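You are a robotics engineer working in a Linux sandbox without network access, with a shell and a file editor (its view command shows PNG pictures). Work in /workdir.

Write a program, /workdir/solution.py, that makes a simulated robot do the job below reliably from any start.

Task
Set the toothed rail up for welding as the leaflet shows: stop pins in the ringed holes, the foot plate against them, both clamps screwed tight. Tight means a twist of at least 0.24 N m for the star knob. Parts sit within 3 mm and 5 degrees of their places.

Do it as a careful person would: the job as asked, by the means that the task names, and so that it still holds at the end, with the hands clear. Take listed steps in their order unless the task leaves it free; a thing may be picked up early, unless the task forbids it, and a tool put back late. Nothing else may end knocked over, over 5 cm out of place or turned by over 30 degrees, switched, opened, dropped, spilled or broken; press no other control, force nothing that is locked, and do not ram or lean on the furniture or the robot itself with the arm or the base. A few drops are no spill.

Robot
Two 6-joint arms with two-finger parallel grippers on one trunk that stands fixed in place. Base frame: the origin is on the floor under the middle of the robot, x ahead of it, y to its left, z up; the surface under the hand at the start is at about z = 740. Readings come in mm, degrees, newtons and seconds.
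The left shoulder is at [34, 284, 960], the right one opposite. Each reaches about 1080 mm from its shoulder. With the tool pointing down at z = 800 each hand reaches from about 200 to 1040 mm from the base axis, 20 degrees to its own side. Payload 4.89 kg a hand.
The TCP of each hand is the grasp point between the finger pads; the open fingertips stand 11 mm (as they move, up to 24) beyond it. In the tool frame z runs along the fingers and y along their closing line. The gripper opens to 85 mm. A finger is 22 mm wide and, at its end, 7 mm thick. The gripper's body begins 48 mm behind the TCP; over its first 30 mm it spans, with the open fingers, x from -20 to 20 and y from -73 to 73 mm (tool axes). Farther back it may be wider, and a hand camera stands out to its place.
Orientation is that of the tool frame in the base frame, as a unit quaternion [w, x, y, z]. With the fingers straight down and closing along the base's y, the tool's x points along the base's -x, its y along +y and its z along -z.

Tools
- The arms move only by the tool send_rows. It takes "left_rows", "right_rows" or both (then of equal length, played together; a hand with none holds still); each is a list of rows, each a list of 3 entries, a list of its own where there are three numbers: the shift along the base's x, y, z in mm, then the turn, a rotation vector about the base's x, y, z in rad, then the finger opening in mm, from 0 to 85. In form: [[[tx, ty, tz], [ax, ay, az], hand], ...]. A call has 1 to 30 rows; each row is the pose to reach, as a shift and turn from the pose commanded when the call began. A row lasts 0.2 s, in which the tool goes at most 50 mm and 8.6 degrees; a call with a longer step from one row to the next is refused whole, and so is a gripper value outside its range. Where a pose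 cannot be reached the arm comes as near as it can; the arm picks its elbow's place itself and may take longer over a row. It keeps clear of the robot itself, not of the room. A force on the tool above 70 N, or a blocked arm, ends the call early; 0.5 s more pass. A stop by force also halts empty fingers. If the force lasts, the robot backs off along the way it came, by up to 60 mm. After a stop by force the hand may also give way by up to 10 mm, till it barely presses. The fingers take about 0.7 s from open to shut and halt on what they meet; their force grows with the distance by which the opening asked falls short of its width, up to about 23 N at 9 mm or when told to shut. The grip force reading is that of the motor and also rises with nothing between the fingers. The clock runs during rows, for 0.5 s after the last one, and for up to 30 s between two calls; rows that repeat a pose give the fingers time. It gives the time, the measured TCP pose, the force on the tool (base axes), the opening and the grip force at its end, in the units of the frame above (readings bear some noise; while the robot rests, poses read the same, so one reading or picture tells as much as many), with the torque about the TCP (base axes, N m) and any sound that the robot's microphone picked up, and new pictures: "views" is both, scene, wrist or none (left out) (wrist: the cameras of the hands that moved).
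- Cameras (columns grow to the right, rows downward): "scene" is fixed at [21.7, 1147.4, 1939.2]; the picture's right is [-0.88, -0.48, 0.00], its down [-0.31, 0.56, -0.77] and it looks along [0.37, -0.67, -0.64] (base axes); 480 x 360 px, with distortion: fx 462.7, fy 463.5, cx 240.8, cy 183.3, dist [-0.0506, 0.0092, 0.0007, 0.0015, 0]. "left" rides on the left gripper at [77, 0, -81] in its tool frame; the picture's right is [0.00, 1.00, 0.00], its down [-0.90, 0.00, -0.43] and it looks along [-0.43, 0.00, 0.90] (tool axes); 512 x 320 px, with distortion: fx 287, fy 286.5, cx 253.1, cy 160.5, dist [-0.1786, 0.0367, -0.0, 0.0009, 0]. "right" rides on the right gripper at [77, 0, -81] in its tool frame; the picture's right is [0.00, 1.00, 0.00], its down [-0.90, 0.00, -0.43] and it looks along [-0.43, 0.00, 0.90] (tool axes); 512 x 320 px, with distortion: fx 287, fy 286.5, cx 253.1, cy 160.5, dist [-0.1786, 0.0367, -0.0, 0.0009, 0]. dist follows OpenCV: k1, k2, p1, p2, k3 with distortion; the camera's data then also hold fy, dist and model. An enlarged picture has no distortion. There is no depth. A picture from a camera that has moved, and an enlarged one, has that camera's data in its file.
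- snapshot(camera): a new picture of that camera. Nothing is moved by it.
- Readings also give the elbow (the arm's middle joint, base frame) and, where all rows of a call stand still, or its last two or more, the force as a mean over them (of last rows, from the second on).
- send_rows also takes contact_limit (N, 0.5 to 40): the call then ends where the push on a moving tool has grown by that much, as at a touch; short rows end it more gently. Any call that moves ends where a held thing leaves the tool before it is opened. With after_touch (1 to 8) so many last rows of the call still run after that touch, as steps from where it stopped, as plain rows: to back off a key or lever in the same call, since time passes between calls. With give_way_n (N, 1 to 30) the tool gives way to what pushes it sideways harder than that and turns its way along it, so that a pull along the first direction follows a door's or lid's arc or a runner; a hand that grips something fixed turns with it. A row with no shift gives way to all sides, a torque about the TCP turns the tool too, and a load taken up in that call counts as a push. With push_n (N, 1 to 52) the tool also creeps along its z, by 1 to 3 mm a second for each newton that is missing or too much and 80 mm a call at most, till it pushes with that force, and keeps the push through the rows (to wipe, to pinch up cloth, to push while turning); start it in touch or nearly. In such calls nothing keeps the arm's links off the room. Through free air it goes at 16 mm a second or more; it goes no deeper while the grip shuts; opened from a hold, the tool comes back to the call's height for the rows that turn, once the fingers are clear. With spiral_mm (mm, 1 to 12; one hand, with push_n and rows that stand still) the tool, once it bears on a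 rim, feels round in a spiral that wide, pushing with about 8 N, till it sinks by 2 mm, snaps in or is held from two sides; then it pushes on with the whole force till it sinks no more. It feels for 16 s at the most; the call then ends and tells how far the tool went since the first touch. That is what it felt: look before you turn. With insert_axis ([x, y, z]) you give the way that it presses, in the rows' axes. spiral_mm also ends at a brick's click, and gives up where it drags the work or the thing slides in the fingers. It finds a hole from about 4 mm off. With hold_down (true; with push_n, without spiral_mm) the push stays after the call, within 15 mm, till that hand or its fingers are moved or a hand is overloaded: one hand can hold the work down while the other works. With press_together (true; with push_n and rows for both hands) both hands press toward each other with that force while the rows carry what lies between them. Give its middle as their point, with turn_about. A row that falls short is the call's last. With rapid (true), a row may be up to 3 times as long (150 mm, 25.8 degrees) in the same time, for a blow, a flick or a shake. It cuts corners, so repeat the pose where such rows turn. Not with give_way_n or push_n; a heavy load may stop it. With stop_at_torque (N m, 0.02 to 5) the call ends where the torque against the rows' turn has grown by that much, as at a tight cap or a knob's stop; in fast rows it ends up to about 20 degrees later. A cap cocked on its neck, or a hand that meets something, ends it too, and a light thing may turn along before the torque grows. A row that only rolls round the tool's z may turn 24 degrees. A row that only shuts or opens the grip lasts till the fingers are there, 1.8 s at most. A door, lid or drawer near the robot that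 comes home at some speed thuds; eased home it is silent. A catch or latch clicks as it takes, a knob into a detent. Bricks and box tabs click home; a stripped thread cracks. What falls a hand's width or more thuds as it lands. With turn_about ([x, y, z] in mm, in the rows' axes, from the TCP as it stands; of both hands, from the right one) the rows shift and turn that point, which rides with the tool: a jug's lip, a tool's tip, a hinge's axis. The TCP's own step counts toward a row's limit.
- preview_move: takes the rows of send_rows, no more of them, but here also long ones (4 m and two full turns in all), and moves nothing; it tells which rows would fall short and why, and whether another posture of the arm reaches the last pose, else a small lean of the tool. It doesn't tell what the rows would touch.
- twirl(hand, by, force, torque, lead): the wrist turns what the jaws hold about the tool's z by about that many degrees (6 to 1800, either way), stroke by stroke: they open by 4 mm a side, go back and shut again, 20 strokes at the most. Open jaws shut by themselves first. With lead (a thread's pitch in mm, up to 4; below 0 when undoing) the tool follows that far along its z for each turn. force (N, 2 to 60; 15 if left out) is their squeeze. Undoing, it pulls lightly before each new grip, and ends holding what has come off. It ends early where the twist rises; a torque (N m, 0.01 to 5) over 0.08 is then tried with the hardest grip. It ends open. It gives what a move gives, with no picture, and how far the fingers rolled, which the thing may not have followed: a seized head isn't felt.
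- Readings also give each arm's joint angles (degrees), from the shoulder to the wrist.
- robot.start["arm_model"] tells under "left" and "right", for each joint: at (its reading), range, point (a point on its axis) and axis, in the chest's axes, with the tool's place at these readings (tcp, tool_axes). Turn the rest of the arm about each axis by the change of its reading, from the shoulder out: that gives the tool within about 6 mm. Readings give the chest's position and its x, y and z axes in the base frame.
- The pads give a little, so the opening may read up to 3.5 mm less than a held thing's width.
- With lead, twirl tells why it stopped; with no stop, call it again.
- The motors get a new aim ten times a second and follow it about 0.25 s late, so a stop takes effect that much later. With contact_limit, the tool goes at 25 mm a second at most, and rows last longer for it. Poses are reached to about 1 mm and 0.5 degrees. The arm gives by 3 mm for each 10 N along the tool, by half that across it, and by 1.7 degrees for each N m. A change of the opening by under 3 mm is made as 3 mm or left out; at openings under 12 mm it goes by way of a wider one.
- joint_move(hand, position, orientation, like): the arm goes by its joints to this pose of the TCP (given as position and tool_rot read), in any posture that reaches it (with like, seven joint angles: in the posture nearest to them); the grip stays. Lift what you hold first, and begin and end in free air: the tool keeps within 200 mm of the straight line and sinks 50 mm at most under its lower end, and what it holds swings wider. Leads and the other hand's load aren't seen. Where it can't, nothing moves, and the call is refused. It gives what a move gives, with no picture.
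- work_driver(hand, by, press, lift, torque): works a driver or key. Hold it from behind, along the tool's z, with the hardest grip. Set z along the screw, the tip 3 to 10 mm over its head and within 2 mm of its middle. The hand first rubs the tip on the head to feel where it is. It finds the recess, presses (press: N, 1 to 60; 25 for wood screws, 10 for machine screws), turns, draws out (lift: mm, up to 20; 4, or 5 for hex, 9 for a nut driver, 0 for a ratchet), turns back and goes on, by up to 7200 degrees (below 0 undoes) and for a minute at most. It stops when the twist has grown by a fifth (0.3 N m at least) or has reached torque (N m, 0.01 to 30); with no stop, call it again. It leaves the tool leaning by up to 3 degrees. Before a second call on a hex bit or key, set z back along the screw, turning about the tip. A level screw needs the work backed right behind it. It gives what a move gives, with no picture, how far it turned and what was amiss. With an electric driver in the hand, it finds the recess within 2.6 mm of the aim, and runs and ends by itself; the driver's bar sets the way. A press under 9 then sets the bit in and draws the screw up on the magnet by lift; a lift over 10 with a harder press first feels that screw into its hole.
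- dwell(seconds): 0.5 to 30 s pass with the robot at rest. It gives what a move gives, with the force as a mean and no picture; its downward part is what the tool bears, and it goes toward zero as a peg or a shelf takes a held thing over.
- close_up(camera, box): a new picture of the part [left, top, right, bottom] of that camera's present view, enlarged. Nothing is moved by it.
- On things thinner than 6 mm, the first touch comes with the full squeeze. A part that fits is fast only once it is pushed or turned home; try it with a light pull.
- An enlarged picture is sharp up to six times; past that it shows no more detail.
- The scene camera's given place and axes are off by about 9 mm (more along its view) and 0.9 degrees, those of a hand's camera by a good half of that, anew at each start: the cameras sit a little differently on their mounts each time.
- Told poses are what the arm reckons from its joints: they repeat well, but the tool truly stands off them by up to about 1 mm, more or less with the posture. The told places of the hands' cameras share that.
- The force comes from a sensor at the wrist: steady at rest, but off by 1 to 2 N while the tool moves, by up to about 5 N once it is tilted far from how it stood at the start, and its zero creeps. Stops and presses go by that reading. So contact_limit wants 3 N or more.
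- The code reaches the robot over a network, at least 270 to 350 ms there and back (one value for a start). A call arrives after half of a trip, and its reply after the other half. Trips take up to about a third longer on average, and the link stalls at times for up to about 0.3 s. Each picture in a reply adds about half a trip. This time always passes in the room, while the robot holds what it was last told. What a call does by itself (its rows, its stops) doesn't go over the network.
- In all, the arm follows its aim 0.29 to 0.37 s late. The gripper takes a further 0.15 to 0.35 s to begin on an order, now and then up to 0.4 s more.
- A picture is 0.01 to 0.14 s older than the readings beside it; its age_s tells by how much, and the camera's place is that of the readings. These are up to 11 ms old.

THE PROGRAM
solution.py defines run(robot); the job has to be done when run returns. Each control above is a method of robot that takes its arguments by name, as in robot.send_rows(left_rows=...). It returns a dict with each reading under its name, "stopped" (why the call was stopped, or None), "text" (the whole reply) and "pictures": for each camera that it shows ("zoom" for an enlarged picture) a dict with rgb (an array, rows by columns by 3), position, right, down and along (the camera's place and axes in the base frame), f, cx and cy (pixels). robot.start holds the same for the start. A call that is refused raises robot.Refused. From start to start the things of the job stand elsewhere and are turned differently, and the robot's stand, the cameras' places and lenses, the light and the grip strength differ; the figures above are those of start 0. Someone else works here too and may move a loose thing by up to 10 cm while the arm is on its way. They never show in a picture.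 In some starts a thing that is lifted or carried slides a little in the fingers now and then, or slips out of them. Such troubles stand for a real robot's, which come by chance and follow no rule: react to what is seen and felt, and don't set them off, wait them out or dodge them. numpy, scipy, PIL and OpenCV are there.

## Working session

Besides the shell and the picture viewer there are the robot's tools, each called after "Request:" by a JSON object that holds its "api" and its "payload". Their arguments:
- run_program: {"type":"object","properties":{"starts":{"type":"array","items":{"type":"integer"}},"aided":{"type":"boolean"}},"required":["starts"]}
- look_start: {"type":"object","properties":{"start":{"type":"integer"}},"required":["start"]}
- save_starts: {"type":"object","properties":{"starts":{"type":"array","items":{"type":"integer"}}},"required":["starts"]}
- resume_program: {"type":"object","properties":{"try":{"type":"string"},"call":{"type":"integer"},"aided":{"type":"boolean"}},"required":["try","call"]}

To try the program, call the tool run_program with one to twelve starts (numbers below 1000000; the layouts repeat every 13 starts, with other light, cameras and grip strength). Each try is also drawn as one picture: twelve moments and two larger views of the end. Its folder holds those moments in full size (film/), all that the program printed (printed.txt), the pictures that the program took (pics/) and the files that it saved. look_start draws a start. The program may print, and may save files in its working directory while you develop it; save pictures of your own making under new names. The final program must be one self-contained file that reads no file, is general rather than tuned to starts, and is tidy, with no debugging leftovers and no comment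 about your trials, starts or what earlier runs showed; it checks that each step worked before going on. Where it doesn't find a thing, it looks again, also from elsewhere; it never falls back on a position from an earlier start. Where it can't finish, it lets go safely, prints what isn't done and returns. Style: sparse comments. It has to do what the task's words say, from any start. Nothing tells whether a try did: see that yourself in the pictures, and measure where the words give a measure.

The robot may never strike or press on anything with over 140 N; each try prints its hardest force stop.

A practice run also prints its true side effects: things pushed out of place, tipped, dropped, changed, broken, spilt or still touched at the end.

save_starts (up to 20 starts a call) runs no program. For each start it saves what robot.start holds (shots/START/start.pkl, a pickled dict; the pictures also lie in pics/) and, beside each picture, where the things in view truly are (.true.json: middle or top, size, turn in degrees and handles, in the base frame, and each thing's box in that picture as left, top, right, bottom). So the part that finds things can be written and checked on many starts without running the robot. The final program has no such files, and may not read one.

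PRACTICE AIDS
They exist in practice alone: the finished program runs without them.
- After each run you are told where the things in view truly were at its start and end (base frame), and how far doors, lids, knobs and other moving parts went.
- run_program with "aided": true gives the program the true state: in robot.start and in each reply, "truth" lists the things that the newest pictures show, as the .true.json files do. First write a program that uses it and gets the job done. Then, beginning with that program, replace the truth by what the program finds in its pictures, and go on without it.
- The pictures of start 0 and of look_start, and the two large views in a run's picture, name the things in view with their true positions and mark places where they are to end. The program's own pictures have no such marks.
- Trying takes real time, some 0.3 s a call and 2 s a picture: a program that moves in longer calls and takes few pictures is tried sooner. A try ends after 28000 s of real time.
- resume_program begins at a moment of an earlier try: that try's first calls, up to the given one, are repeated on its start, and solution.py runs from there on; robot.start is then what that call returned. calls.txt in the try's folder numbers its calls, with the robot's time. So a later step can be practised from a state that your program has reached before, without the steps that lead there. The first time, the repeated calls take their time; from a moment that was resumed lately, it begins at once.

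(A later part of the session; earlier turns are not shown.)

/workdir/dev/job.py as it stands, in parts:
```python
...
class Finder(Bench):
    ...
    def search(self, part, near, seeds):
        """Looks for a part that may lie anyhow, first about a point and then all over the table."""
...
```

```bash
cd /workdir/runs/020_start58; ls; grep -v " send " trace.txt | tail -40 | cut -c1-220; tail -20 printed.txt | cut -c1-200
```

```text
calls.txt
film
film.png
pics
printed.txt
s001.pkl
s002.pkl
s003.pkl
s004.pkl
s005.pkl
s006.pkl
s007.pkl
s008.pkl
s009.pkl
s010.pkl
s011.pkl
s012.pkl
s013.pkl
s014.pkl
s015.pkl
s016.pkl
s017.pkl
s018.pkl
s019.pkl
s020.pkl
s021.pkl
s022.pkl
s023.pkl
s024.pkl
s025.pkl
s026.pkl
s027.pkl
s028.pkl
s029.pkl
s030.pkl
s031.pkl
s032.pkl
s033.pkl
s034.pkl
s035.pkl
s036.pkl
s037.pkl
s038.pkl
s039.pkl
s040.pkl
s041.pkl
s042.pkl
s043.pkl
s044.pkl
s045.pkl
s046.pkl
s047.pkl
s048.pkl
s049.pkl
s050.pkl
s051.pkl
s052.pkl
s053.pkl
s054.pkl
s055.pkl
s056.pkl
s057.pkl
s058.pkl
s059.pkl
s060.pkl
s061.pkl
s062.pkl
s063.pkl
s064.pkl
s065.pkl
s066.pkl
s067.pkl
s068.pkl
s069.pkl
s070.pkl
s071.pkl
s072.pkl
s073.pkl
s074.pkl
s075.pkl
s076.pkl
s077.pkl
s078.pkl
s079.pkl
s080.pkl
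s081.pkl
s082.pkl
s083.pkl
s084.pkl
s085.pkl
s086.pkl
s087.pkl
s088.pkl
s089.pkl
s090.pkl
s091.pkl
s092.pkl
s093.pkl
s094.pkl
s095.pkl
s096.pkl
s097.pkl
s098.pkl
s099.pkl
s100.pkl
s101.pkl
s102.pkl
s103.pkl
s104.pkl
s105.pkl
s106.pkl
s107.pkl
s108.pkl
s109.pkl
s110.pkl
s111.pkl
s112.pkl
s113.pkl
s114.pkl
s115.pkl
s116.pkl
s117.pkl
s118.pkl
s119.pkl
s120.pkl
s121.pkl
s122.pkl
s123.pkl
s124.pkl
s125.pkl
s126.pkl
s127.pkl
s128.pkl
s129.pkl
s130.pkl
s131.pkl
s132.pkl
s133.pkl
s134.pkl
s135.pkl
s136.pkl
s137.pkl
s138.pkl
s139.pkl
s140.pkl
s141.pkl
s142.pkl
s143.pkl
s144.pkl
s145.pkl
s146.pkl
s147.pkl
s148.pkl
s149.pkl
s150.pkl
s151.pkl
s152.pkl
s153.pkl
s154.pkl
s155.pkl
s156.pkl
s157.pkl
s158.pkl
s159.pkl
s160.pkl
s161.pkl
s162.pkl
s163.pkl
s164.pkl
s165.pkl
s166.pkl
s167.pkl
s168.pkl
s169.pkl
s170.pkl
s171.pkl
s172.pkl
s173.pkl
s174.pkl
s175.pkl
s176.pkl
s177.pkl
s178.pkl
s179.pkl
s180.pkl
s181.pkl
s182.pkl
s183.pkl
s184.pkl
s185.pkl
s186.pkl
s187.pkl
s188.pkl
s189.pkl
s190.pkl
s191.pkl
s192.pkl
s193.pkl
s194.pkl
s195.pkl
s196.pkl
s197.pkl
s198.pkl
s199.pkl
s200.pkl
s201.pkl
s202.pkl
s203.pkl
s204.pkl
s205.pkl
s206.pkl
s207.pkl
s208.pkl
s209.pkl
s210.pkl
s211.pkl
s212.pkl
s213.pkl
s214.pkl
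s215.pkl
s216.pkl
s217.pkl
s218.pkl
s219.pkl
s220.pkl
s221.pkl
s222.pkl
s223.pkl
s224.pkl
s225.pkl
s226.pkl
s227.pkl
s228.pkl
s229.pkl
s230.pkl
s231.pkl
s232.pkl
s233.pkl
s234.pkl
s235.pkl
s236.pkl
s237.pkl
s238.pkl
s239.pkl
s240.pkl
s241.pkl
solution.py
trace.txt
shot 233 right
checked clamp [0.34 0.34 0.71 0.38 0.01 0.26] q 0.76 [231, 232, 233]
  level [0.47 0.15 0.   0.   0.   0.24]
stroke 10 28.2
send right 19 {} [ 315.21 -418.18  -14.82] F [1.3, -0.2, 0.9] [0.01, 0.18, -0.01] w 84.7  {}
shot 234 right
send right 6 {} [-110.56   -0.    -20.57] F [-0.6, -1.6, -0.6] [0.25, -0.12, 0.08] w 84.7  {}
shot 235 right
examined star knob [ 790.5  -490.06  740.69   -0.01   -0.11   -0.07] [1.49 0.62 0.77 0.16] [234, 235]
plan star knob True right 1.4 [  0.     0.    33.42   0.   180.     0.  ] 35 (47, 47)
send right 5 {} [ 58.66  -0.04 -55.77] F [0.3, -0.4, 0.4] [0.06, 0.05, 0.0] w 46.6  {}
shot 236 right
take star knob off [-0.06 -0.03  0.   -0.   -0.    0.01] q 0.56 236
send right 3 {'contact_limit': 5} [ -0.03  -0.08 -14.96] F [-0.6, -0.3, 0.1] [0.04, -0.07, 0.01] w 46.6  {}
send right 6 {'contact_limit': 5} [  0.   0. -20.] F [0.7, -0.4, 0.4] [0.07, 0.1, 0.0] w 46.6  {}
send right 2 {} [0. 0. 0.] F [0.4, -0.7, 0.6] [0.11, 0.07, 0.0] w 34.8  {}
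shot 237 right
send right 6 {} [ 0.  0. 30.] F [-0.1, -0.1, -0.4] [0.03, 0.0, 0.01] w 34.8  {}
shot 238 right
in hand star knob [-0.33  0.02 -0.   -0.01 -0.09  0.03] [0.42 0.37 0.29 1.  ] 34.8 238
send right 1 {} [ 0.    0.   12.26] F [0.4, 0.1, -0.2] [-0.01, 0.07, -0.01] w 34.8  {}
send right 18 {} [-251.01  410.09   70.25] F [0.8, 0.1, 0.7] [0.0, 0.12, 0.01] w 34.8  {}
send right 8 {'contact_limit': 8} [  0.    -0.   -37.39] F [0.8, 0.0, 0.2] [0.0, 0.11, 0.01] w 34.8  {}
shot 239 right
in hand star knob [-0.03 -0.09 -0.   -0.01 -0.1   0.03] [0.33 0.27 0.21 1.  ] 34.8 239
send right 2 {'contact_limit': 8} [-0.9   5.04 -1.01] F [0.3, -0.7, 0.2] [0.11, 0.04, 0.0] w 34.8  {}
send right 8 {'contact_limit': 4} [  0.   0. -15.] F [-0.2, 0.2, 1.7] [0.0, -0.03, 0.0] w 34.8 stopped in row 7 (right hand): the force on the tool changed by as much as was asked; the commanded pose now lies on the row'
shot 240 right
stud felt at 28.62
send right 1 {} [0. 0. 3.] F [1.2, -0.4, -0.1] [0.08, 0.19, -0.02] w 34.8  {}
send right 2 {'contact_limit': 8} [ 0.87 -4.92  0.15] F [0.3, -0.3, 0.0] [0.05, 0.06, 0.0] w 34.8  {}
send right 4 {'contact_limit': 4} [ 0.  0. -7.] F [0.5, -0.4, 1.0] [-0.03, 0.06, -0.01] w 34.8 stopped in row 4 (right hand): the force on the tool changed by as much as was asked; the commanded pose now lies on the row'
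shot 241 right
in hand star knob [ 0.09  0.18 -0.   -0.   -0.05  0.04] [0.3  0.23 0.15 1.  ] 34.8 241
seat star knob 0 [ 0.01  0.06  0.85 -0.16 -0.03  0.04]
send right 1 {} [ 0.  0. -1.] F [-0.2, -0.1, 3.3] [-0.05, 0.06, -0.01] w 34.8  {}
send right 8 {} [0. 0. 0.] F [0.7, -1.2, 3.4] [0.06, 0.14, 0.04] w 34.8  {}
send right 2 {} [0. 0. 0.] F [0.8, -0.8, 0.9] [0.12, 0.12, 0.0] w 46.6  {}
send right 6 {} [ 0.  0. 40.] F [0.5, -0.3, -0.6] [0.06, 0.08, 0.0] w 46.6  {}
send right 16 {} [ -59.35 -370.16  182.37] F [0.4, -0.6, 0.6] [0.08, 0.07, 0.0] w 46.6  {}
  found 0.95 [696.  246.9 786.2] tilt 0
DROP rib
  LOST it slipped out of the fingers [590.  66. 880.] from [632. 245. 767.] 107
rib 1: it slipped out of the fingers; trying again.
  search rib [590.  66. 880.] [111, 112, 113, 114] [[582.0, 30.0, 806.0], [687.0, 186.0, 767.0], [373.0, 190.0, 751.0], [373.0, 186.0, 775.0]]
  found 0.96 [690.9 188.5 765.3] tilt 90
plan rib True left 3.8 [  0.   -20.85  21.   -90.    -0.    -0.  ] 42 (54, 50)
plan rib True right 3.8 [   0.      0.     41.61  127.28 -127.28    0.  ] 48 (60, 60)
take rib off [-0.79  0.01 -0.63 -0.05 -0.01 -0.04] q 0.80 123
DROP star knob
  LOST it slipped out of the fingers [ 548. -342.  795.] from [ 550. -405.  753.] 190
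star knob 1: it slipped out of the fingers; trying again.
  search star knob [ 548. -342.  795.] [194, 195, 196, 197] [[540.0, -421.0, 755.0]]
  found 0.64 [ 541.2 -419.   758.4] tilt 90
plan star knob False right 7.3 [  9.12   5.27  33.86 159.94  42.86 -45.86] 39.6 (51.6, 51.6)
  LOST the fingers missed it [ 541. -419.  758.] from [ 541. -419.  758.] 203
star knob 1: the fingers missed it; trying again.
  search star knob [ 541. -419.  758.] [207, 208, 209, 210] [[548.0, -424.0, 755.0], [490.0, -632.0, 795.0], [683.0, -627.0, 807.0]]
  found 0.60 [ 548.8 -421.8  758.1] tilt 90
plan star knob False right 6.0 [ -7.22  12.51  31.44 128.75 -74.33  53.33] 35 (47, 47)
```

```bash
cd /workdir/runs/020_start58; grep -v " send \|^send\|^shot" trace.txt | tail -42 | cut -c1-200 | head -28; ls film; cd ../020_start57; sed -n 389,500p trace.txt | grep -v "^shot" | cut -c1-190 | head -60
```

```text
  search star knob [ 548. -342.  795.] [194, 195, 196, 197] [[540.0, -421.0, 755.0]]
settled star knob [ 545.62 -407.39  758.18   64.26  -66.03   39.08] 0.78 0.66 [0.78 0.78 0.78 0.77 0.76 0.61 0.64 0.64 0.78 0.64 0.64 0.77 0.41 0.43 0.34 0.32 0.78 0.4  0.4  0.42 0.47 0.63 0.51 0.42 0
settled star knob [ 545.63 -407.33  758.31   64.14  -66.08   39.23] 0.64 0.50 [0.64 0.64 0.63 0.53 0.49 0.38 0.47 0.47 0.64 0.47 0.47 0.64 0.64 0.18 0.18 0.15 0.21 0.52 0.14 0.14 0.18 0.18 0.16 0.31 0
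  found 0.64 [ 541.2 -419.   758.4] tilt 90
plan star knob False right 7.3 [  9.12   5.27  33.86 159.94  42.86 -45.86] 39.6 (51.6, 51.6)
take star knob off [-0.07 -0.37 -0.01  0.01 -0.    0.04] q 0.48 202
  LOST the fingers missed it [ 541. -419.  758.] from [ 541. -419.  758.] 203
checked clamp [-0.45 -0.06  0.02 -0.19  0.08  0.22] q 0.80 [204, 205, 206]
  level [-0.43  0.07  0.    0.    0.    0.17]
stroke 10 8.2
  search star knob [ 541. -419.  758.] [207, 208, 209, 210] [[548.0, -424.0, 755.0], [490.0, -632.0, 795.0], [683.0, -627.0, 807.0]]
settled star knob [ 553.26 -410.32  757.8    42.83  -86.08   66.32] 0.76 0.64 [0.77 0.77 0.77 0.75 0.75 0.62 0.61 0.61 0.76 0.61 0.61 0.76 0.6  0.38 0.4  0.37 0.41 0.58 0.37 0.34 0.39 0.44 0.45 0.47 0
settled star knob [ 553.29 -410.12  758.05   90.65   -5.55  -27.29] 0.60 0.46 [0.6  0.59 0.49 0.49 0.48 0.46 0.44 0.45 0.59 0.45 0.44 0.59 0.59 0.39 0.16 0.15 0.14 0.16 0.33 0.15 0.16 0.16 0.2  0.25 0
  found 0.60 [ 548.8 -421.8  758.1] tilt 90
plan star knob False right 6.0 [ -7.22  12.51  31.44 128.75 -74.33  53.33] 35 (47, 47)
take star knob off [-0.28 -0.18  0.02 -0.01  0.   -0.01] q 0.63 215
in hand star knob [ 0.37  0.06 -0.   -0.01 -0.02  0.01] [0.76 0.65 0.63 1.  ] 34.8 217
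in hand star knob [ 0.03 -0.01 -0.   -0.01 -0.02  0.01] [0.72 0.66 0.59 1.  ] 34.8 218
in hand star knob [ 0.02  0.01 -0.   -0.01  0.01  0.01] [0.71 0.64 0.58 1.  ] 34.8 219
seat star knob 0 [ 0.31 -0.21  0.52 -0.22 -0.3   0.2 ]
checked clamp [-0.61 -0.04  0.16  0.28  0.58  0.17] q 0.81 [220, 221, 222]
  level [-0.4  -0.16  0.    0.    0.    0.11]
stroke 10 8.2
examined star knob [ 619.86 -429.1   740.66   -0.06   -0.07   51.87] [1.54 0.68 0.77 0.17] [223, 224]
plan star knob True right 1.4 [  0.     0.    33.42  90.   155.88   0.  ] 35 (47, 47)
take star knob off [ 0.34 -0.09  0.01 -0.   -0.    0.02] q 0.55 225
in hand star knob [ 0.13  0.09 -0.    0.01 -0.04 -0.01] [0.42 0.34 0.28 1.  ] 34.8 227
in hand star knob [-0.03  0.04 -0.   -0.   -0.07  0.01] [0.31 0.24 0.17 1.  ] 34.8 228
00_0s.png
01_39s.png
02_90s.png
03_137s.png
04_218s.png
05_300s.png
06_470s.png
07_648s.png
08_799s.png
09_935s.png
10_1164s.png
11_1307s.png
plan end plate True left 0.8 [  0.     0.    47.61 127.28 127.28   0.  ] 48 (60, 60)
send left 10 {} [120.94 147.84 -85.48] F [-0.4, 0.0, 0.0] [-0.01, -0.07, 0.0] w 60.4  {}
send left 3 {'contact_limit': 8} [  0.   0. -11.] F [-0.6, 0.2, 0.8] [-0.02, -0.09, 0.02] w 60.4  {}
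take end plate off [ 0.1  -0.39 -0.    0.    0.   -0.03] q 0.67 106
send left 3 {'contact_limit': 5} [  0.1   -0.46 -14.99] F [-0.6, -0.2, 0.4] [0.04, -0.1, 0.01] w 60.4  {}
send left 6 {'contact_limit': 5} [  0.   0. -20.] F [-0.6, 0.2, 0.5] [-0.03, -0.09, 0.01] w 60.4  {}
send left 2 {} [0. 0. 0.] F [-0.4, 0.4, 0.3] [-0.06, -0.07, 0.02] w 48.1  {}
send left 6 {} [ 0.  0. 30.] F [-0.6, -0.3, -1.4] [0.04, -0.09, -0.01] w 48.1  {}
in hand end plate [ 0.17 -0.02  0.    0.01 -0.16  0.01] [0.69 0.62 0.34 0.72] 48.1 108
send left 1 {} [ 0.    0.   13.82] F [-1.2, -0.4, -1.2] [0.06, -0.18, -0.01] w 48.1  {}
send left 17 {} [ -90.15 -253.46   69.04] F [-0.7, -0.1, -1.4] [0.02, -0.1, -0.01] w 48.1  {}
send left 6 {'contact_limit': 8} [  0.    -0.   -29.01] F [-0.2, -0.1, -1.0] [0.02, -0.03, 0.02] w 48.1  {}
in hand end plate [-0.1  -0.02  0.    0.01  0.02 -0.01] [0.75 0.67 0.61 0.73] 48.1 109
send left 2 {'contact_limit': 8} [-0.01  0.12 -5.05] F [-0.4, -0.3, -0.1] [0.02, -0.05, 0.01] w 48.1  {}
send left 25 {'contact_limit': 4} [  0.   0. -49.] F [-1.2, -0.7, -0.7] [0.01, -0.02, 0.0] w 48.1 stopped in row 24 (left hand): the force on the tool changed by as much as was asked; the co
in hand end plate [-0.08 -0.06  0.    0.01 -0.04 -0.03] [0.65 0.55 0.5  0.56] 48.1 110
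seat end plate 0 [-0.56 -0.54  5.34 -0.05  0.3  -0.2 ]
send left 1 {} [0. 0. 2.] F [-0.4, -0.5, -1.4] [0.07, -0.08, -0.01] w 48.1  {}
send left 1 {'contact_limit': 8} [ 0.21  0.28 -0.01] F [-0.6, -1.9, -1.8] [-0.04, -0.03, -0.01] w 48.1  {}
send left 5 {'contact_limit': 4} [ 0.    0.   -9.34] F [-1.7, -0.8, -1.5] [-0.03, -0.04, 0.02] w 48.1 stopped in row 4 (left hand): the force on the tool changed by as much as was asked; the
in hand end plate [-0.01 -0.    0.    0.01 -0.01 -0.02] [0.65 0.57 0.51 0.57] 48.1 111
seat end plate 1 [-0.62 -0.56  5.29 -0.1   0.38 -0.17]
send left 1 {} [0. 0. 2.] F [-0.3, -1.9, -1.0] [-0.06, -0.16, -0.01] w 48.1  {}
send left 1 {'contact_limit': 8} [0.09 0.14 0.29] F [0.0, -2.1, -0.7] [-0.06, -0.13, -0.01] w 48.1  {}
send left 5 {'contact_limit': 4} [ 0.    0.   -9.29] F [-1.5, -1.2, -0.1] [0.0, -0.07, -0.01] w 48.1 stopped in row 4 (left hand): the force on the tool changed by as much as was asked; the 
in hand end plate [-0.01  0.    0.    0.01 -0.02 -0.02] [0.64 0.56 0.51 0.58] 48.1 112
seat end plate 2 [-0.29 -0.45  5.87 -0.11  0.36 -0.18]
send left 1 {} [0. 0. 2.] F [-0.8, -0.9, -1.2] [-0.09, -0.11, 0.0] w 48.1  {}
send left 1 {'contact_limit': 8} [0.05 0.08 0.16] F [-0.5, -0.8, -0.9] [-0.01, -0.11, 0.0] w 48.1  {}
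send left 5 {'contact_limit': 4} [ 0.    0.   -9.87] F [-1.4, -0.1, -0.2] [-0.07, -0.05, -0.01] w 48.1 stopped in row 4 (left hand): the force on the tool changed by as much as was asked; th
in hand end plate [ 0.02  0.06  0.    0.    0.   -0.  ] [0.65 0.58 0.51 0.6 ] 48.1 113
seat end plate 3 [-0.15 -0.37  6.03 -0.08  0.38 -0.16]
send left 1 {} [0. 0. 2.] F [-0.3, -2.5, -2.4] [-0.07, -0.06, 0.01] w 48.1  {}
send left 1 {'contact_limit': 8} [-0.18  0.19  0.14] F [0.2, -2.6, -1.9] [-0.05, -0.08, 0.0] w 48.1  {}
send left 6 {'contact_limit': 4} [  0.     0.   -10.03] F [-0.9, -1.2, 0.4] [-0.04, -0.06, 0.0] w 48.1 stopped in row 4 (left hand): the force on the tool changed by as much as was asked; th
in hand end plate [-0.03 -0.04  0.    0.01 -0.04 -0.01] [0.64 0.58 0.51 0.57] 48.1 114
seat end plate 4 [-0.25 -0.37  5.96 -0.14  0.33 -0.15]
send left 1 {} [0. 0. 2.] F [-0.7, -2.5, -1.5] [-0.06, -0.08, 0.01] w 48.1  {}
send left 1 {'contact_limit': 8} [0.09 0.04 0.02] F [-0.7, -2.6, -1.8] [-0.09, -0.08, 0.0] w 48.1  {}
send left 5 {'contact_limit': 4} [ 0.    0.   -9.96] F [-1.0, -2.9, -0.6] [-0.03, -0.07, 0.01] w 48.1 stopped in row 4 (left hand): the force on the tool changed by as much as was asked; the
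in hand end plate [-0.    0.    0.    0.01 -0.03 -0.  ] [0.64 0.58 0.51 0.57] 48.1 115
seat end plate 5 [-0.26 -0.22  6.33 -0.23  0.35 -0.14]
send left 1 {} [0. 0. 2.] F [-0.8, -3.0, -1.9] [-0.03, -0.08, 0.01] w 48.1  {}
send left 1 {'contact_limit': 8} [-0.01 -0.    0.07] F [-0.9, -3.0, -1.7] [-0.03, -0.1, 0.0] w 48.1  {}
send left 6 {'contact_limit': 4} [  0.     0.   -10.33] F [-1.5, -1.9, -1.7] [-0.02, 0.04, 0.02] w 48.1 stopped in row 4 (left hand): the force on the tool changed by as much as was asked; t
in hand end plate [ 0.   -0.01  0.    0.01 -0.01 -0.  ] [0.64 0.58 0.5  0.56] 48.1 116
seat end plate 6 [-0.55 -0.65  5.25 -0.25  0.49 -0.11]
send left 1 {} [0. 0. 2.] F [-0.5, -1.3, -1.6] [0.02, -0.06, -0.01] w 48.1  {}
send left 1 {'contact_limit': 8} [0.18 0.1  0.27] F [-0.4, -0.8, -1.6] [0.02, -0.06, -0.01] w 48.1  {}
send left 5 {'contact_limit': 4} [ 0.    0.   -9.25] F [-1.7, -1.2, -0.1] [-0.02, -0.01, 0.0] w 48.1 stopped in row 4 (left hand): the force on the tool changed by as much as was asked; the 
in hand end plate [ 0.    0.    0.    0.   -0.02  0.  ] [0.66 0.6  0.53 0.58] 48.1 117
seat end plate 7 [ 0.27 -0.16  6.48 -0.22  0.42 -0.14]
send left 1 {} [0. 0. 2.] F [-0.4, -2.6, -1.2] [0.01, -0.09, 0.0] w 48.1  {}
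send left 1 {'contact_limit': 8} [-0.28  0.19  0.44] F [0.0, -2.5, -0.7] [-0.06, -0.11, 0.0] w 48.1  {}
send left 6 {'contact_limit': 4} [  0.     0.   -10.48] F [-1.2, -1.0, -0.1] [-0.07, -0.05, 0.01] w 48.1 stopped in row 5 (left hand): the force on the tool changed by as much as was asked; 
in hand end plate [ 0.01  0.01  0.    0.   -0.02 -0.  ] [0.65 0.58 0.51 0.57] 48.1 118
seat end plate 8 [-0.02 -0.19  6.3  -0.26  0.38 -0.15]
send left 1 {} [0. 0. 2.] F [-1.1, -3.2, -1.8] [-0.11, -0.03, 0.01] w 48.1  {}
send left 1 {'contact_limit': 8} [-0.01 -0.01  0.35] F [-0.8, -3.2, -1.6] [-0.1, -0.04, 0.01] w 48.1  {}
send left 6 {'contact_limit': 4} [  0.    0.  -10.3] F [-1.5, -1.6, 0.9] [0.03, -0.08, 0.02] w 48.1 stopped in row 4 (left hand): the force on the tool changed by as much as was asked; the c
```

View /workdir/runs/020_start58/film.png

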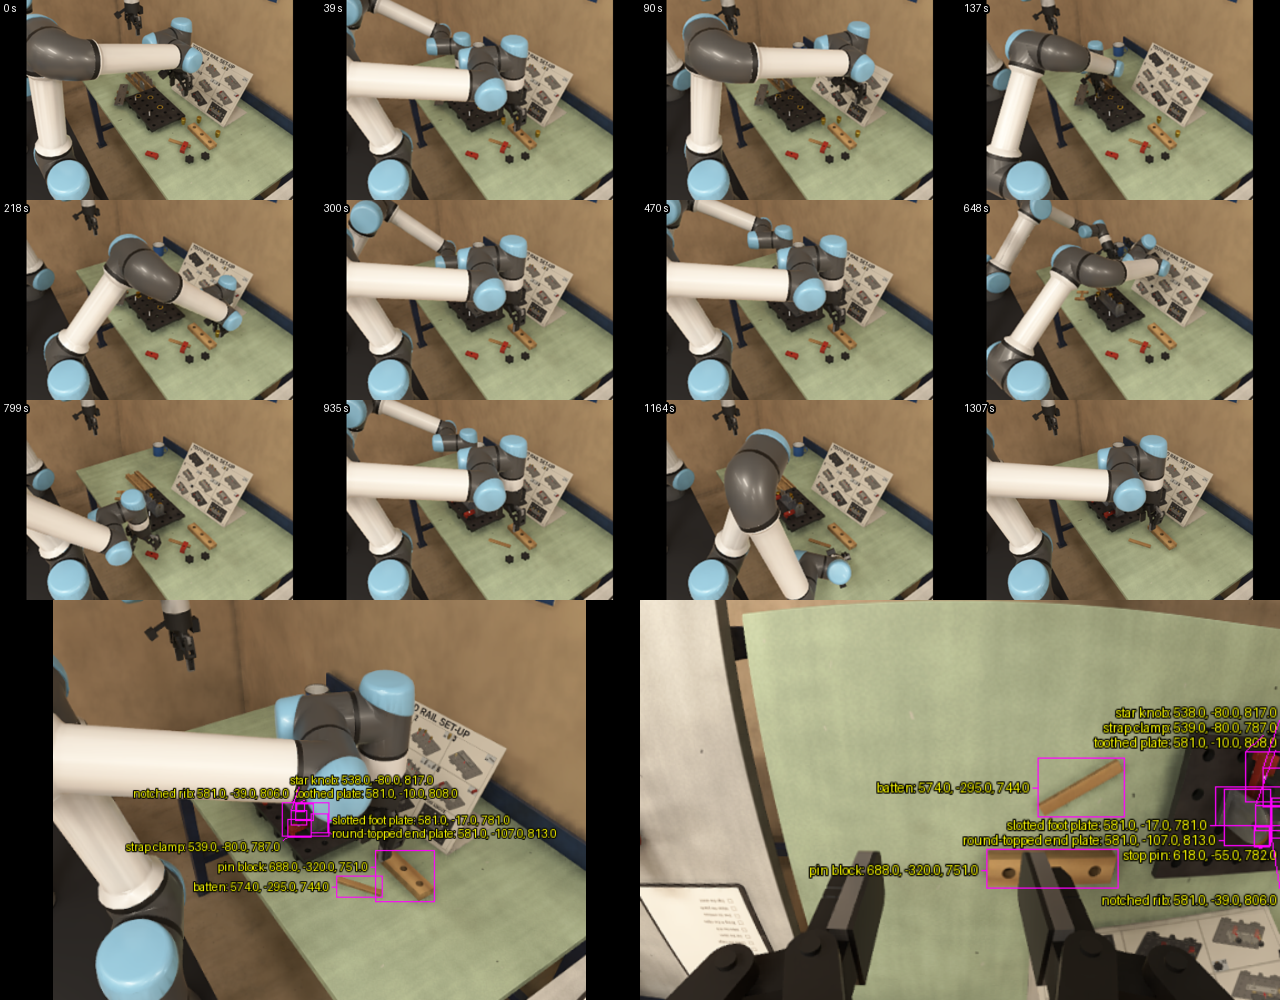

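```bash
cd /workdir/runs; ls | tail -40 | tr '\n' ' '; echo; for p in "end plate" "toothed plate" "rib" "foot plate" "clamp" "stop pin" "star knob"; do echo "== $p"; grep -h "^seat $p" 01[4-9]_*/trace.txt 020_*/trace.txt | sed "s/seat $p //" | awk '{print $1}' | sort -n | uniq -c | awk '{printf "%s:%s ", $2, $1}'; echo; done; for d in 01[4-9]_* 020_*; do grep -h "^seat end plate" $d/trace.txt | awk -v d=$d '{a[NR]=$0} END{if(NR>1){for(i=1;i<=NR&&i<=9;i++)print d, a[i]}}'; done | cut -c1-90 | sed 's/seat end plate//' | grep -v start57 | head -70
```

```text
014_start26 014_start27 014_start28 014_start29 014_start30 014_start31 015_start8 016_start26 016_start31 016_start32 017_start33 017_start34 017_start35 017_start36 017_start37 017_start38 017_start39 017_start40 017_start41 017_start42 017_start43 017_start44 018_start45 018_start46 018_start47 018_start48 018_start49 018_start50 018_start51 018_start52 019_start53 019_start54 019_start55 019_start56 020_start53 020_start54 020_start56 020_start57 020_start58 020_start59 
== end plate
0:19 [:6 1:4 2:3 3:3 4:3 5:3 6:3 7:3 8:2 9:1 10:1 11:1 
== toothed plate
0:32 [:2 [-0.1:1 [-0.15:1 [-0.5:1 [-0.74:1 1:9 2:6 3:3 4:3 5:3 6:2 7:2 8:2 9:2 10:2 11:2 
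== rib
0:29 [:11 [-0.12:1 [-0.2:1 1:10 2:6 3:3 
== foot plate
0:28 [:3 [-0.17:1 [0.04:1 
== clamp
0:26 [:6 [-0.15:1 [-0.17:1 [-0.21:1 [-0.29:1 [-1.03:1 1:3 2:1 3:1 4:1 
== stop pin
0:94 [:6 [-0.01:1 [-0.03:1 [-0.06:1 [-0.21:1 [-0.27:1 [-0.32:1 [-0.33:1 [-0.44:1 [-0.71:1 [-0.85:1 [-0.87:1 [-1.06:1 [-1.73:1 [-1.75:1 [-1.78:1 [-1.83:2 
== star knob
0:27 [:3 [-0.06:1 [-0.12:1 [-0.22:1 [-0.27:1 [-0.51:1 [-0.71:1 [-0.75:1 
014_start31  [ 0.54 -0.99  5.27 -0.26 -0.14  0.17]
014_start31  [ 0.39 -0.52  5.45 -0.21 -0.17 -0.31]
016_start31  0 [ 0.1  -0.29  5.18 -0.06  0.15  0.34]
016_start31  1 [-0.08 -0.25 -0.26 -0.12  0.07 -0.16]
017_start42  0 [ 0.19 -0.15 49.07 -0.08 -0.14  0.23]
017_start42  1 [-0.51 -0.68 27.88 -0.09 -0.18  0.23]
017_start42  2 [-0.63 -0.77  6.17 -0.22 -0.23  0.2 ]
017_start42  3 [-0.65 -0.63  6.25 -0.2  -0.27  0.21]
017_start42  4 [-0.28 -0.75  6.12 -0.25 -0.18  0.22]
017_start42  5 [-0.32 -0.94  5.36 -0.52 -0.28  0.22]
017_start42  6 [-0.44 -0.66  5.22 -0.31 -0.04 -0.23]
017_start42  7 [-0.38 -0.63  0.24 -0.22  0.03 -0.23]
020_start53  0 [-0.24 -0.42  4.96  0.11 -0.06 -0.25]
020_start53  1 [-0.16 -0.12  5.09  0.07 -0.02 -0.24]
020_start53  2 [-0.2  -0.09  5.03  0.04  0.04 -0.23]
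020_start53  3 [-0.49  0.02  5.14  0.05  0.05 -0.2 ]
020_start53  4 [-0.5  -0.01  5.15  0.04  0.06 -0.2 ]
020_start53  5 [ 0.25  0.4   5.79  0.09  0.01 -0.23]
020_start53  6 [ 0.23 -0.08  5.77  0.1  -0.04 -0.24]
020_start53  7 [-0.2   0.35  5.16  0.12 -0.01 -0.22]
020_start53  8 [-0.27  0.28 -0.34 -0.1   0.05 -0.16]grep: 015_start8/trace.txt: No such file or directory
```

```bash
cd /workdir/runs; for p in "toothed plate" "rib" "clamp"; do for d in 016_* 017_* 018_* 019_* 020_*; do grep -h "^seat $p" $d/trace.txt | sed "s/seat $p//" | awk -v d="$d $p" '{if($1==0){if(n>1)printf "%s", s; s="";n=0}; n++; s=s d $0 "\n"} END{if(n>1)printf "%s", s}'; done; done | cut -c1-90; cd 020_start53; grep -n "seat end plate 0" trace.txt
```

```text
017_start34 toothed plate 0 [-0.14  0.38  5.95  0.09  0.22  0.27]
017_start34 toothed plate 1 [-0.09 -0.28  5.83  0.1   0.27  0.32]
017_start34 toothed plate 2 [ 0.51  0.19 -0.22  0.14  0.17  0.25]
017_start37 toothed plate 0 [-0.42 -0.17  7.38  0.15 -0.07 -0.34]
017_start37 toothed plate 1 [ 0.8  -0.22  0.31  0.08 -0.17  0.08]
017_start38 toothed plate 0 [-0.33  0.8   6.1   0.02  0.   -0.23]
017_start38 toothed plate 1 [ 0.59 -0.43  7.06 -0.06 -0.14 -0.27]
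017_start38 toothed plate 2 [ 0.19  0.04 -0.26 -0.12 -0.13 -0.23]
017_start43 toothed plate 0 [ 0.76  0.32  7.96  0.02  0.1  -0.01]
017_start43 toothed plate 1 [ 0.95 -0.16  7.42 -0.   -0.1   0.03]
017_start43 toothed plate 2 [ 0.72 -0.4   7.83  0.04 -0.02  0.  ]
017_start43 toothed plate 3 [ 1.11  0.2   7.58  0.09 -0.47 -0.05]
017_start43 toothed plate 4 [-0.23 -0.54  8.68  0.01 -0.14  0.  ]
017_start43 toothed plate 5 [ 0.28  0.64  8.21 -0.04 -0.26  0.06]
017_start43 toothed plate 6 [ 0.54  0.33  8.06 -0.01 -0.17  0.04]
017_start43 toothed plate 7 [-0.53  0.09  8.96  0.   -0.09  0.02]
017_start43 toothed plate 8 [-0.48  0.1   8.94 -0.04 -0.12 -0.03]
017_start43 toothed plate 9 [ 0.31 -0.98  8.93 -0.03 -0.15  0.  ]
017_start43 toothed plate 10 [-0.54 -0.12  9.07 -0.04 -0.14  0.03]
017_start43 toothed plate 11 [ 0.59  0.85  8.02 -0.02 -0.16  0.05]
017_start43 toothed plate 0 [ 0.76  0.21  5.89 -0.19 -0.05  0.05]
017_start43 toothed plate 1 [-0.33 -0.06  7.23 -0.18  0.01  0.06]
017_start43 toothed plate 2 [ 0.73 -0.98  0.56 -0.13  0.09  0.07]
018_start46 toothed plate 0 [-1.92  0.23 12.45 -0.04  9.96 -0.36]
018_start46 toothed plate 1 [-0.08 -0.07 12.97 -0.14  0.15 -0.26]
018_start46 toothed plate 2 [-0.03 -0.17 13.01 -0.18  0.07 -0.21]
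018_start46 toothed plate 3 [ 0.47 -0.8  12.81 -0.15  0.2   0.25]
018_start46 toothed plate 4 [-0.07  0.22 12.69 -0.19  0.19  0.27]
018_start46 toothed plate 5 [ 0.45 -0.21 12.69 -0.21  0.19  0.29]
018_start46 toothed plate 6 [-1.04 -0.58 13.13 -0.2   0.24  0.29]
018_start46 toothed plate 7 [-1.04  0.44 12.82 -0.21  0.21  0.28]
018_start46 toothed plate 8 [ 0.18  0.09 12.59 -0.24  0.16  0.27]
018_start46 toothed plate 9 [ 0.73  0.05 12.55 -0.16 -0.17  0.27]
018_start46 toothed plate 10 [-0.26  0.41 12.55 -0.19 -0.16  0.26]
018_start46 toothed plate 11 [-0.76 -1.29 12.76 -0.19 -0.14  0.24]
018_start46 toothed plate 0 [-0.61 -0.68 13.03 -0.37 -0.16  0.19]
018_start46 toothed plate 1 [-0.25 -0.62 11.29 -0.41 -0.18  0.26]
018_start46 toothed plate 2 [ 0.29 -0.49 11.15 -0.42 -0.21  0.4 ]
018_start46 toothed plate 3 [ 0.08 -0.37 11.13 -0.48 -0.22  0.45]
018_start46 toothed plate 4 [-0.17 -0.13 10.96  0.06 -0.16  0.51]
018_start46 toothed plate 5 [-0.4   0.06 10.94  0.03 -0.17  0.55]
018_start50 toothed plate 0 [-0.19  0.11  6.81  0.05  0.38 -0.24]
018_start50 toothed plate 1 [ 0.3  -0.31  0.23  0.26  0.04 -0.08]
020_start53 toothed plate 0 [ 0.2   0.14  6.63 -0.01  0.04  0.08]
020_start53 toothed plate 1 [-0.11  0.05  0.67 -0.   -0.1   0.05]
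016_start31 rib 0 [ 0.42  0.03 19.8  -0.06 -0.18 -0.05]
016_start31 rib 1 [ 0.05 -0.39 19.8  -0.08 -0.2  -0.07]
016_start31 rib 2 [ 0.12 -0.09 19.9  -0.08 -0.22 -0.09]
016_start31 rib 3 [ 0.06  0.29  0.3  -0.1  -0.2  -0.15]
016_start31 rib 0 [ 0.2  -0.42 19.65 -0.21  0.08  0.19]
016_start31 rib 1 [-0.36 -0.13 19.65 -0.23  0.09  0.18]
016_start31 rib 2 [-0.17  1.11 19.83 -0.21  0.11  0.15]
016_start31 rib 3 [ 0.12  0.07  0.04 -0.24  0.05  0.13]
017_start33 rib 0 [ 0.17 -0.46 19.93 -0.32 -0.01  0.15]
017_start33 rib 1 [-0.1   0.34  0.31 -0.01 -0.32  0.17]
017_start38 rib 0 [-0.29 -0.06 19.64 -0.12  0.13 -0.04]
017_start38 rib 1 [ 0.13  0.38 19.8  -0.14  0.14 -0.05]
017_start38 rib 2 [ 0.69 -0.08  0.3  -0.13  0.11 -0.04]
017_start40 rib 0 [ 0.09 -0.33 20.36 -0.45 -0.03  0.12]
017_start40 rib 1 [ 0.13 -0.28 20.36 -0.56 -0.03  0.09]
017_start40 rib 2 [0.16 0.58 0.92 0.09 0.   0.07]
017_start41 rib 0 [-0.19 -0.62 19.97 -0.1  -0.16  0.11]
017_start41 rib 1 [ 0.06  0.27  0.26 -0.07 -0.12  0.14]
017_start41 rib 0 [-0.16 -0.31 20.16 -0.18  0.06  0.02]
017_start41 rib 1 [ 0.48 -0.25  0.68 -0.25  0.    0.02]
017_start42 rib 0 [ 0.3  -0.4  19.78 -0.2  -0.14 -0.17]
017_start42 rib 1 [ 0.01  0.37 19.68 -0.22 -0.13 -0.16]
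017_start42 rib 2 [-0.21 -0.13 19.68 -0.22 -0.14 -0.16]
017_start42 rib 3 [-0.44 -0.63 -0.12 -0.26 -0.11 -0.19]
017_start42 rib 0 [ 0.46 -0.28 19.45  0.08 -0.21  0.26]
017_start42 rib 1 [-0.35 -0.44  0.04  0.07 -0.21  0.23]
020_start58 rib 0 [-0.25 -0.3  19.52 -0.17  0.23 -0.14]
020_start58 rib 1 [-0.24 -0.42 19.52 -0.19  0.23 -0.1 ]
020_start58 rib 2 [ 0.03  0.23  0.32 -0.2   0.22 -0.11]
017_start35 clamp 0 [ 0.64 -0.   15.32 -0.05  0.21  0.08]
017_start35 clamp 1 [ 0.49  0.35 14.87 -0.1   0.    0.02]
017_start35 clamp 2 [ 0.65 -0.14  6.83 -0.13 -0.11  0.03]
017_start35 clamp 3 [ 0.43  0.18  2.32 -0.17 -0.23 -0.  ]
017_start35 clamp 4 [ 0.46  0.51  0.74 -0.1   0.01 -0.03]
017_start35 clamp 0 [ 0.19  0.66 19.28  0.23 -0.12 -0.2 ]
017_start35 clamp 1 [-0.35 -0.12 -0.34  0.21 -0.18 -0.17]
017_start38 clamp 0 [ 0.4  -0.26 20.37 -0.07  0.31 -0.09]
017_start38 clamp 1 [-0.23 -0.37  0.78 -0.08  0.35 -0.05]
387:seat end plate 0 [-0.24 -0.42  4.96  0.11 -0.06 -0.25]
```

```bash
cd /workdir/runs; sed -n 1,6p 020_start57/calls.txt | cut -c1-200; cat > /workdir/dev/callno.py <<'EOF'
import sys,re
# usage: callno.py dir pattern [occurrence]: call number of the last send before a trace line
d,pat=sys.argv[1],sys.argv[2]; occ=int(sys.argv[3]) if len(sys.argv)>3 else 1
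n=0;k=0
for l in open(f'/workdir/runs/{d}/trace.txt'):
    if l.startswith('send '): n+=1
    if re.search(pat,l):
        k+=1
        if k==occ: break
calls=[l for l in open(f'/workdir/runs/{d}/calls.txt') if 'send_rows' in l]
print(l.strip()[:80],'|',calls[n-1].strip()[:160])
EOF
cd /workdir/dev; python3 callno.py 020_start57 "seat end plate 0"; python3 callno.py 020_start53 "seat end plate 0";  python3 callno.py 017_start42 "seat end plate 2"; python3 callno.py 016_start31 "seat rib 0"; python3 callno.py 017_start38 "seat toothed plate 0"; python3 callno.py 017_start38 "seat clamp 0"
```

```text
1 2.6 s send_rows
2 6.0 s send_rows
3 6.3 s snapshot
4 8.9 s send_rows
5 9.2 s snapshot
6 12.6 s send_rows
seat end plate 0 [-0.56 -0.54  5.34 -0.05  0.3  -0.2 ] | 345 609.6 s send_rows
seat end plate 0 [-0.24 -0.42  4.96  0.11 -0.06 -0.25] | 333 562.6 s send_rows
seat end plate 2 [-0.63 -0.77  6.17 -0.22 -0.23  0.2 ] | 251 403.0 s send_rows
seat rib 0 [ 0.42  0.03 19.8  -0.06 -0.18 -0.05] | 612 572.9 s send_rows
seat toothed plate 0 [-0.33  0.8   6.1   0.02  0.   -0.23] | 201 348.4 s send_rows
seat clamp 0 [ 0.4  -0.26 20.37 -0.07  0.31 -0.09] | 346 571.1 s send_rows
```

```bash
cat > /workdir/solution.py <<'EOF'
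import numpy as np
def run(robot):
    s = robot.start
    hand = min(('left', 'right'), key=lambda h: s[h + '_position'][2])
    def show(r, tag):
        print(tag, r['clock'], r[hand + '_position'], r[hand + '_contact_force'], r[hand + '_gripper_width'], r.get('stopped'))
    show(s, 'start')
    r = robot.send_rows(**{hand + '_rows': [[[0, 0, 0], [0, 0, 0], 0]] * 3}, push_n=8, spiral_mm=2, insert_axis=[0, 0, -1])
    show(r, 'spiral')
    print(r['text'][:600])
    r = robot.send_rows(**{hand + '_rows': [[[0, 0, -2 * k], [0, 0, 0], 0] for k in range(1, 13)]}, contact_limit=4, views='wrist')
    show(r, 'down')
EOF
```

```text
(no output)
```

Request:
{"api": "resume_program", "payload": {"try": "020_start57", "call": 345, "aided": true}}

```text
start 57: the program ran to its end; ended at 629 s after 2 calls; force stops 0; side effects: fu lug is still touched; picture: runs/021_start57/film.png
truly, at the start (base frame, mm): stop pin middle [890.0, -62.0, 759.0], turned 108.0 degrees; stop pin middle [996.0, -117.0, 759.0], turned -94.0 degrees; stop pin middle [682.0, -307.0, 759.0], turned 62.0 degrees; slotted foot plate middle [617.0, 324.0, 756.0], turned -98.0 degrees; toothed plate middle [840.0, 350.0, 776.0], turned -62.0 degrees; notched rib middle [747.0, 392.0, 767.0], turned -62.0 degrees; notched rib middle [784.0, 319.0, 767.0], turned -62.0 degrees; round-topped end plate middle [822.0, 246.0, 781.0], turned -62.0 degrees; strap clamp middle [734.0, -112.0, 750.0], turned -103.0 degrees; strap clamp middle [721.0, -170.0, 750.0], turned -103.0 degrees; star knob middle [870.0, -363.0, 752.0], turned 49.0 degrees; star knob middle [671.0, -221.0, 752.0], turned 93.0 degrees; plate rest middle [617.0, 326.0, 746.0], turned -98.0 degrees;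 plate holder middle [813.0, 334.0, 751.0], turned -62.0 degrees; batten middle [748.0, -146.0, 744.0], turned -103.0 degrees
truly, at the end (base frame, mm): stop pin middle [718.0, 195.0, 782.0], turned 114.0 degrees; stop pin middle [768.0, 145.0, 782.0], turned -137.0 degrees; stop pin middle [768.0, 45.0, 782.0], turned 62.0 degrees; slotted foot plate middle [730.0, 82.0, 781.0], turned -89.0 degrees; toothed plate middle [730.0, 89.0, 808.0], turned -89.0 degrees; notched rib middle [746.0, 392.0, 767.0], turned -62.0 degrees; round-topped end plate middle [732.0, -8.0, 814.0], turned -179.0 degrees; strap clamp middle [734.0, -112.0, 750.0], turned -103.0 degrees; strap clamp middle [721.0, -170.0, 750.0], turned -103.0 degrees; star knob middle [870.0, -363.0, 752.0], turned 49.0 degrees; star knob middle [671.0, -221.0, 752.0], turned 93.0 degrees; batten middle [748.0, -146.0, 744.0], turned -103.0 degrees; pin block middle [838.0, -220.0, 751.0], turned -90.0 degrees; leaflet middle [1032.0, 142.0, 873.0], turned -89.0 degrees; plate holder middle [813.0, 334.0, 751.0], turned -62.0 degrees; plate rest middle [617.0, 326.0, 746.0], turned -98.0 degrees
start 609.6 [732.1, -7.2, 837.4] [-1.2, -0.7, -0.7] 48.1 stopped in row 24 (left hand): the force on the tool changed by as much as was asked; the commanded pose now lies on the row's line, as far along as the tool got
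spiral 627.4 [732.0, -9.3, 832.0] [-2.3, -1.7, 7.2] 48.1 None
clock: 627.4
left_position: [732.0, -9.3, 832.0]
left_tool_rot: [0.001, 0.692, 0.722, -0.001]
left_contact_force: [-2.3, -1.7, 7.2]
left_mean force: [-1.38, 0.23, 6.75]
left_wrist_torque: [-0.01, -0.15, -0.05]
left_gripper_width: 48.1
left_gripper_force: 26.5
left_joint angles: [22.8, 50.3, 0.0, 63.4, 113.8, 89.8, -64.8]
left_elbow: [359.1, 287.1, 1231.1]
right_position: [478.5, -448.5, 1060.8]
right_tool_rot: [0.002, 0.002, 1.0, 0.0]
right_contact_force: [0.1, -0.3, 0.1]
right_mean force: [0.18, -0.36, -0.01]
right_wrist_torque: [0.03, 0.0, 0.0]
right_gripper_width: 85.1
right_gripper_force: 
down 628.9 [732.2, -8.5, 831.9] [-2.2, -1.9, 0.4] 48.1 stopped in row 3 (left hand): the force on the tool changed by as much as was asked; the commanded pose now lies on the row's line, as far along as the tool got
```

Request:
{"api": "resume_program", "payload": {"try": "020_start53", "call": 333, "aided": true}}

```text
start 53: the program ran to its end; ended at 582 s after 2 calls; force stops 0; side effects: fu lug is still touched; picture: runs/022_start53/film.png
truly, at the start (base frame, mm): stop pin middle [760.0, -160.0, 759.0], turned 12.0 degrees; stop pin middle [795.0, -245.0, 759.0], turned 11.0 degrees; stop pin middle [505.0, -311.0, 759.0], turned -101.0 degrees; slotted foot plate middle [483.0, 370.0, 756.0], turned -101.0 degrees; toothed plate middle [680.0, 350.0, 776.0], turned -68.0 degrees; notched rib middle [591.0, 400.0, 767.0], turned -68.0 degrees; notched rib middle [621.0, 324.0, 767.0], turned -68.0 degrees; round-topped end plate middle [652.0, 248.0, 781.0], turned -68.0 degrees; strap clamp middle [615.0, -188.0, 750.0], turned -96.0 degrees; strap clamp middle [509.0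, -192.0, 747.0], turned -179.0 degrees; star knob middle [420.0, -233.0, 752.0], turned 131.0 degrees; star knob middle [600.0, -343.0, 752.0], turned 130.0 degrees; batten middle [632.0, -220.0, 744.0], turned -96.0 degrees; pin block middle [688.0, -270.0, 751.0], turned -90.0 degrees; plate holder middle [651.0, 336.0, 751.0], turned -68.0 degrees; plate rest middle [483.0, 372.0, 746.0], turned -101.0 degrees
truly, at the end (base frame, mm): stop pin middle [618.0, -5.0, 782.0], turned -52.0 degrees; slotted foot plate middle [581.0, 33.0, 781.0], turned -90.0 degrees; toothed plate middle [581.0, 39.0, 808.0], turned -90.0 degrees; round-topped end plate middle [580.0, -57.0, 814.0], turned -180.0 degrees; strap clamp middle [615.0, -188.0, 750.0], turned -96.0 degrees; strap clamp middle [509.0, -192.0, 747.0], turned -179.0 degrees; star knob middle [420.0, -233.0, 752.0], turned 131.0 degrees; star knob middle [600.0, -343.0, 752.0], turned 130.0 degrees; batten middle [632.0, -220.0, 744.0], turned -96.0 degrees; pin block middle [688.0, -270.0, 751.0], turned -90.0 degrees; leaflet middle [912.0, 15.0, 873.0], turned -89.0 degrees; plate holder middle [651.0, 336.0, 751.0], turned -68.0 degrees; plate rest middle [483.0, 372.0, 746.0], turned -101.0 degrees
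start 562.6 [581.5, -56.9, 831.4] [1.1, -0.2, -1.3] 48.0 stopped in row 24 (left hand): the force on the tool changed by as much as was asked; the commanded pose now lies on the row's line, as far along as the tool got
spiral 580.4 [580.6, -56.6, 826.3] [3.2, -3.3, 5.0] 48.0 None
clock: 580.4
left_position: [580.6, -56.6, 826.3]
left_tool_rot: [0.002, 0.703, 0.711, 0.0]
left_contact_force: [3.2, -3.3, 5.0]
left_mean force: [-0.01, 0.4, 6.68]
left_wrist_torque: [-0.08, 0.16, -0.08]
left_gripper_width: 48.0
left_gripper_force: 35.4
left_joint angles: [31.5, 39.2, 0.0, 85.3, 124.8, 89.9, -57.9]
left_elbow: [285.0, 274.0, 1290.2]
right_position: [481.1, -449.2, 1061.1]
right_tool_rot: [0.001, 0.0, 1.0, 0.0]
right_contact_force: [0.3, 0.3, -0.7]
right_mean force: [0.49, 0.55, -0.78]
right_wrist_torque: [-0.05, 0.04, 0.01]
right_gripper_width: 85.1
right_gripper_force: 0.0
r
down 581.9 [580.5, -56.4, 826.4] [1.7, -3.3, 0.0] 48.0 stopped in row 3 (left hand): the force on the tool changed by as much as was asked; the commanded pose now lies on the row's line, as far along as the tool got
```

Request:
{"api": "resume_program", "payload": {"try": "017_start38", "call": 201, "aided": true}}

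```text
start 38: the program ran to its end; ended at 356 s after 2 calls; force stops 0; side effects: fu web is still touched; picture: runs/023_start38/film.png
truly, at the start (base frame, mm): stop pin middle [880.0, -213.0, 759.0], turned 107.0 degrees; stop pin middle [887.0, -372.0, 759.0], turned -41.0 degrees; stop pin middle [755.0, -491.0, 759.0], turned -124.0 degrees; slotted foot plate middle [614.0, 218.0, 756.0], turned -72.0 degrees; toothed plate middle [792.0, 208.0, 776.0], turned -93.0 degrees; notched rib middle [732.0, 291.0, 767.0], turned -93.0 degrees; notched rib middle [728.0, 209.0, 767.0], turned -93.0 degrees; round-topped end plate middle [724.0, 127.0, 781.0], turned -93.0 degrees; strap clamp middle [689.0, -294.0, 747.0], turned -10.0 degrees; strap clamp middle [618.0, -351.0, 747.0], turned -156.0 degrees; star knob middle [567.0, -146.0, 752.0], turned -113.0 degrees; star knob middle [545.0, -341.0, 752.0], turned -20.0 degrees; plate rest middle [613.0, 220.0, 746.0], turned -72.0 degrees; batten middle [740.0, -335.0, 744.0], turned -90.0 degrees; plate holder middle [760.0, 208.0, 751.0], turned -93.0 degrees; pin block middle [838.0, -370.0, 751.0], turned -90.0 degrees
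truly, at the end (base frame, mm): stop pin middle [718.0, 46.0, 782.0], turned 107.0 degrees; stop pin middle [768.0, -5.0, 782.0], turned -41.0 degrees; stop pin middle [768.0, -104.0, 782.0], turned -124.0 degrees; slotted foot plate middle [730.0, -67.0, 781.0], turned -90.0 degrees; toothed plate middle [730.0, -61.0, 809.0], turned -90.0 degrees; strap clamp middle [689.0, -294.0, 747.0], turned -10.0 degrees; strap clamp middle [618.0, -351.0, 747.0], turned -156.0 degrees; star knob middle [567.0, -146.0, 752.0], turned -113.0 degrees; star knob middle [545.0, -341.0, 752.0], turned -20.0 degrees; plate holder middle [760.0, 208.0, 751.0], turned -93.0 degrees; batten middle [740.0, -335.0, 744.0], turned -90.0 degrees; leaflet middle [1034.0, -165.0, 873.0], turned -94.0 degrees; pin block middle [838.0, -370.0, 751.0], turned -90.0 degrees
start 348.4 [731.6, -62.0, 833.7] [-0.2, 0.1, -3.7] 4.9 stopped in row 5 (left hand): the force on the tool changed by as much as was asked; the commanded pose now lies on the row's line, as far along as the tool got
spiral 354.1 [730.1, -63.3, 827.3] [-0.2, 0.4, -2.4] 4.9 stopped in row 3 (left hand): it sank and bears again, or is held from two sides; the commanded pose is now the measured one
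clock: 354.1
left_position: [730.1, -63.3, 827.3]
left_tool_rot: [0.001, -0.705, 0.709, -0.001]
left_contact_force: [-0.2, 0.4, -2.4]
left_mean force: [-0.72, 0.92, 3.12]
left_wrist_torque: [0.03, 0.0, 0.02]
left_gripper_width: 4.9
left_gripper_force: 24.5
left_joint angles: [26.5, 54.7, 0.0, 55.6, 110.5, 90.1, 116.2]
left_elbow: [366.9, 259.1, 1205.1]
right_position: [482.2, -450.2, 1058.8]
right_tool_rot: [0.0, -0.002, 1.0, -0.001]
right_contact_force: [0.6, -0.1, 0.2]
right_mean force: [0.55, -0.2, 0.22]
right_wrist_torque: [-0.01, 0.08, 0.0]
right_gripper_width: 85.0
right_gripper_force: 0
down 355.5 [730.1, -63.3, 827.3] [-0.8, 0.6, -2.1] 4.9 stopped in row 3 (left hand): the force on the tool changed by as much as was asked; the commanded pose now lies on the row's line, as far along as the tool got
```

```bash
cat > /workdir/solution.py <<'EOF'
import numpy as np
def run(robot):
    s = robot.start
    hand = min(('left', 'right'), key=lambda h: s[h + '_position'][2])
    def show(r, tag):
        print(tag, r['clock'], r[hand + '_position'], r[hand + '_contact_force'], r[hand + '_gripper_width'], r.get('stopped'))
    show(s, 'start')
    r = robot.send_rows(**{hand + '_rows': [[[0, 0, -1.5 * k], [0, 0, 0], 0] for k in range(1, 6)]}, contact_limit=10)
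    show(r, 'down')
    r = robot.send_rows(**{hand + '_rows': [[[0, 0, 0], [0, 0, 0], 0]] * 3}, push_n=10)
    show(r, 'push')
EOF
```

```text
(no output)
```

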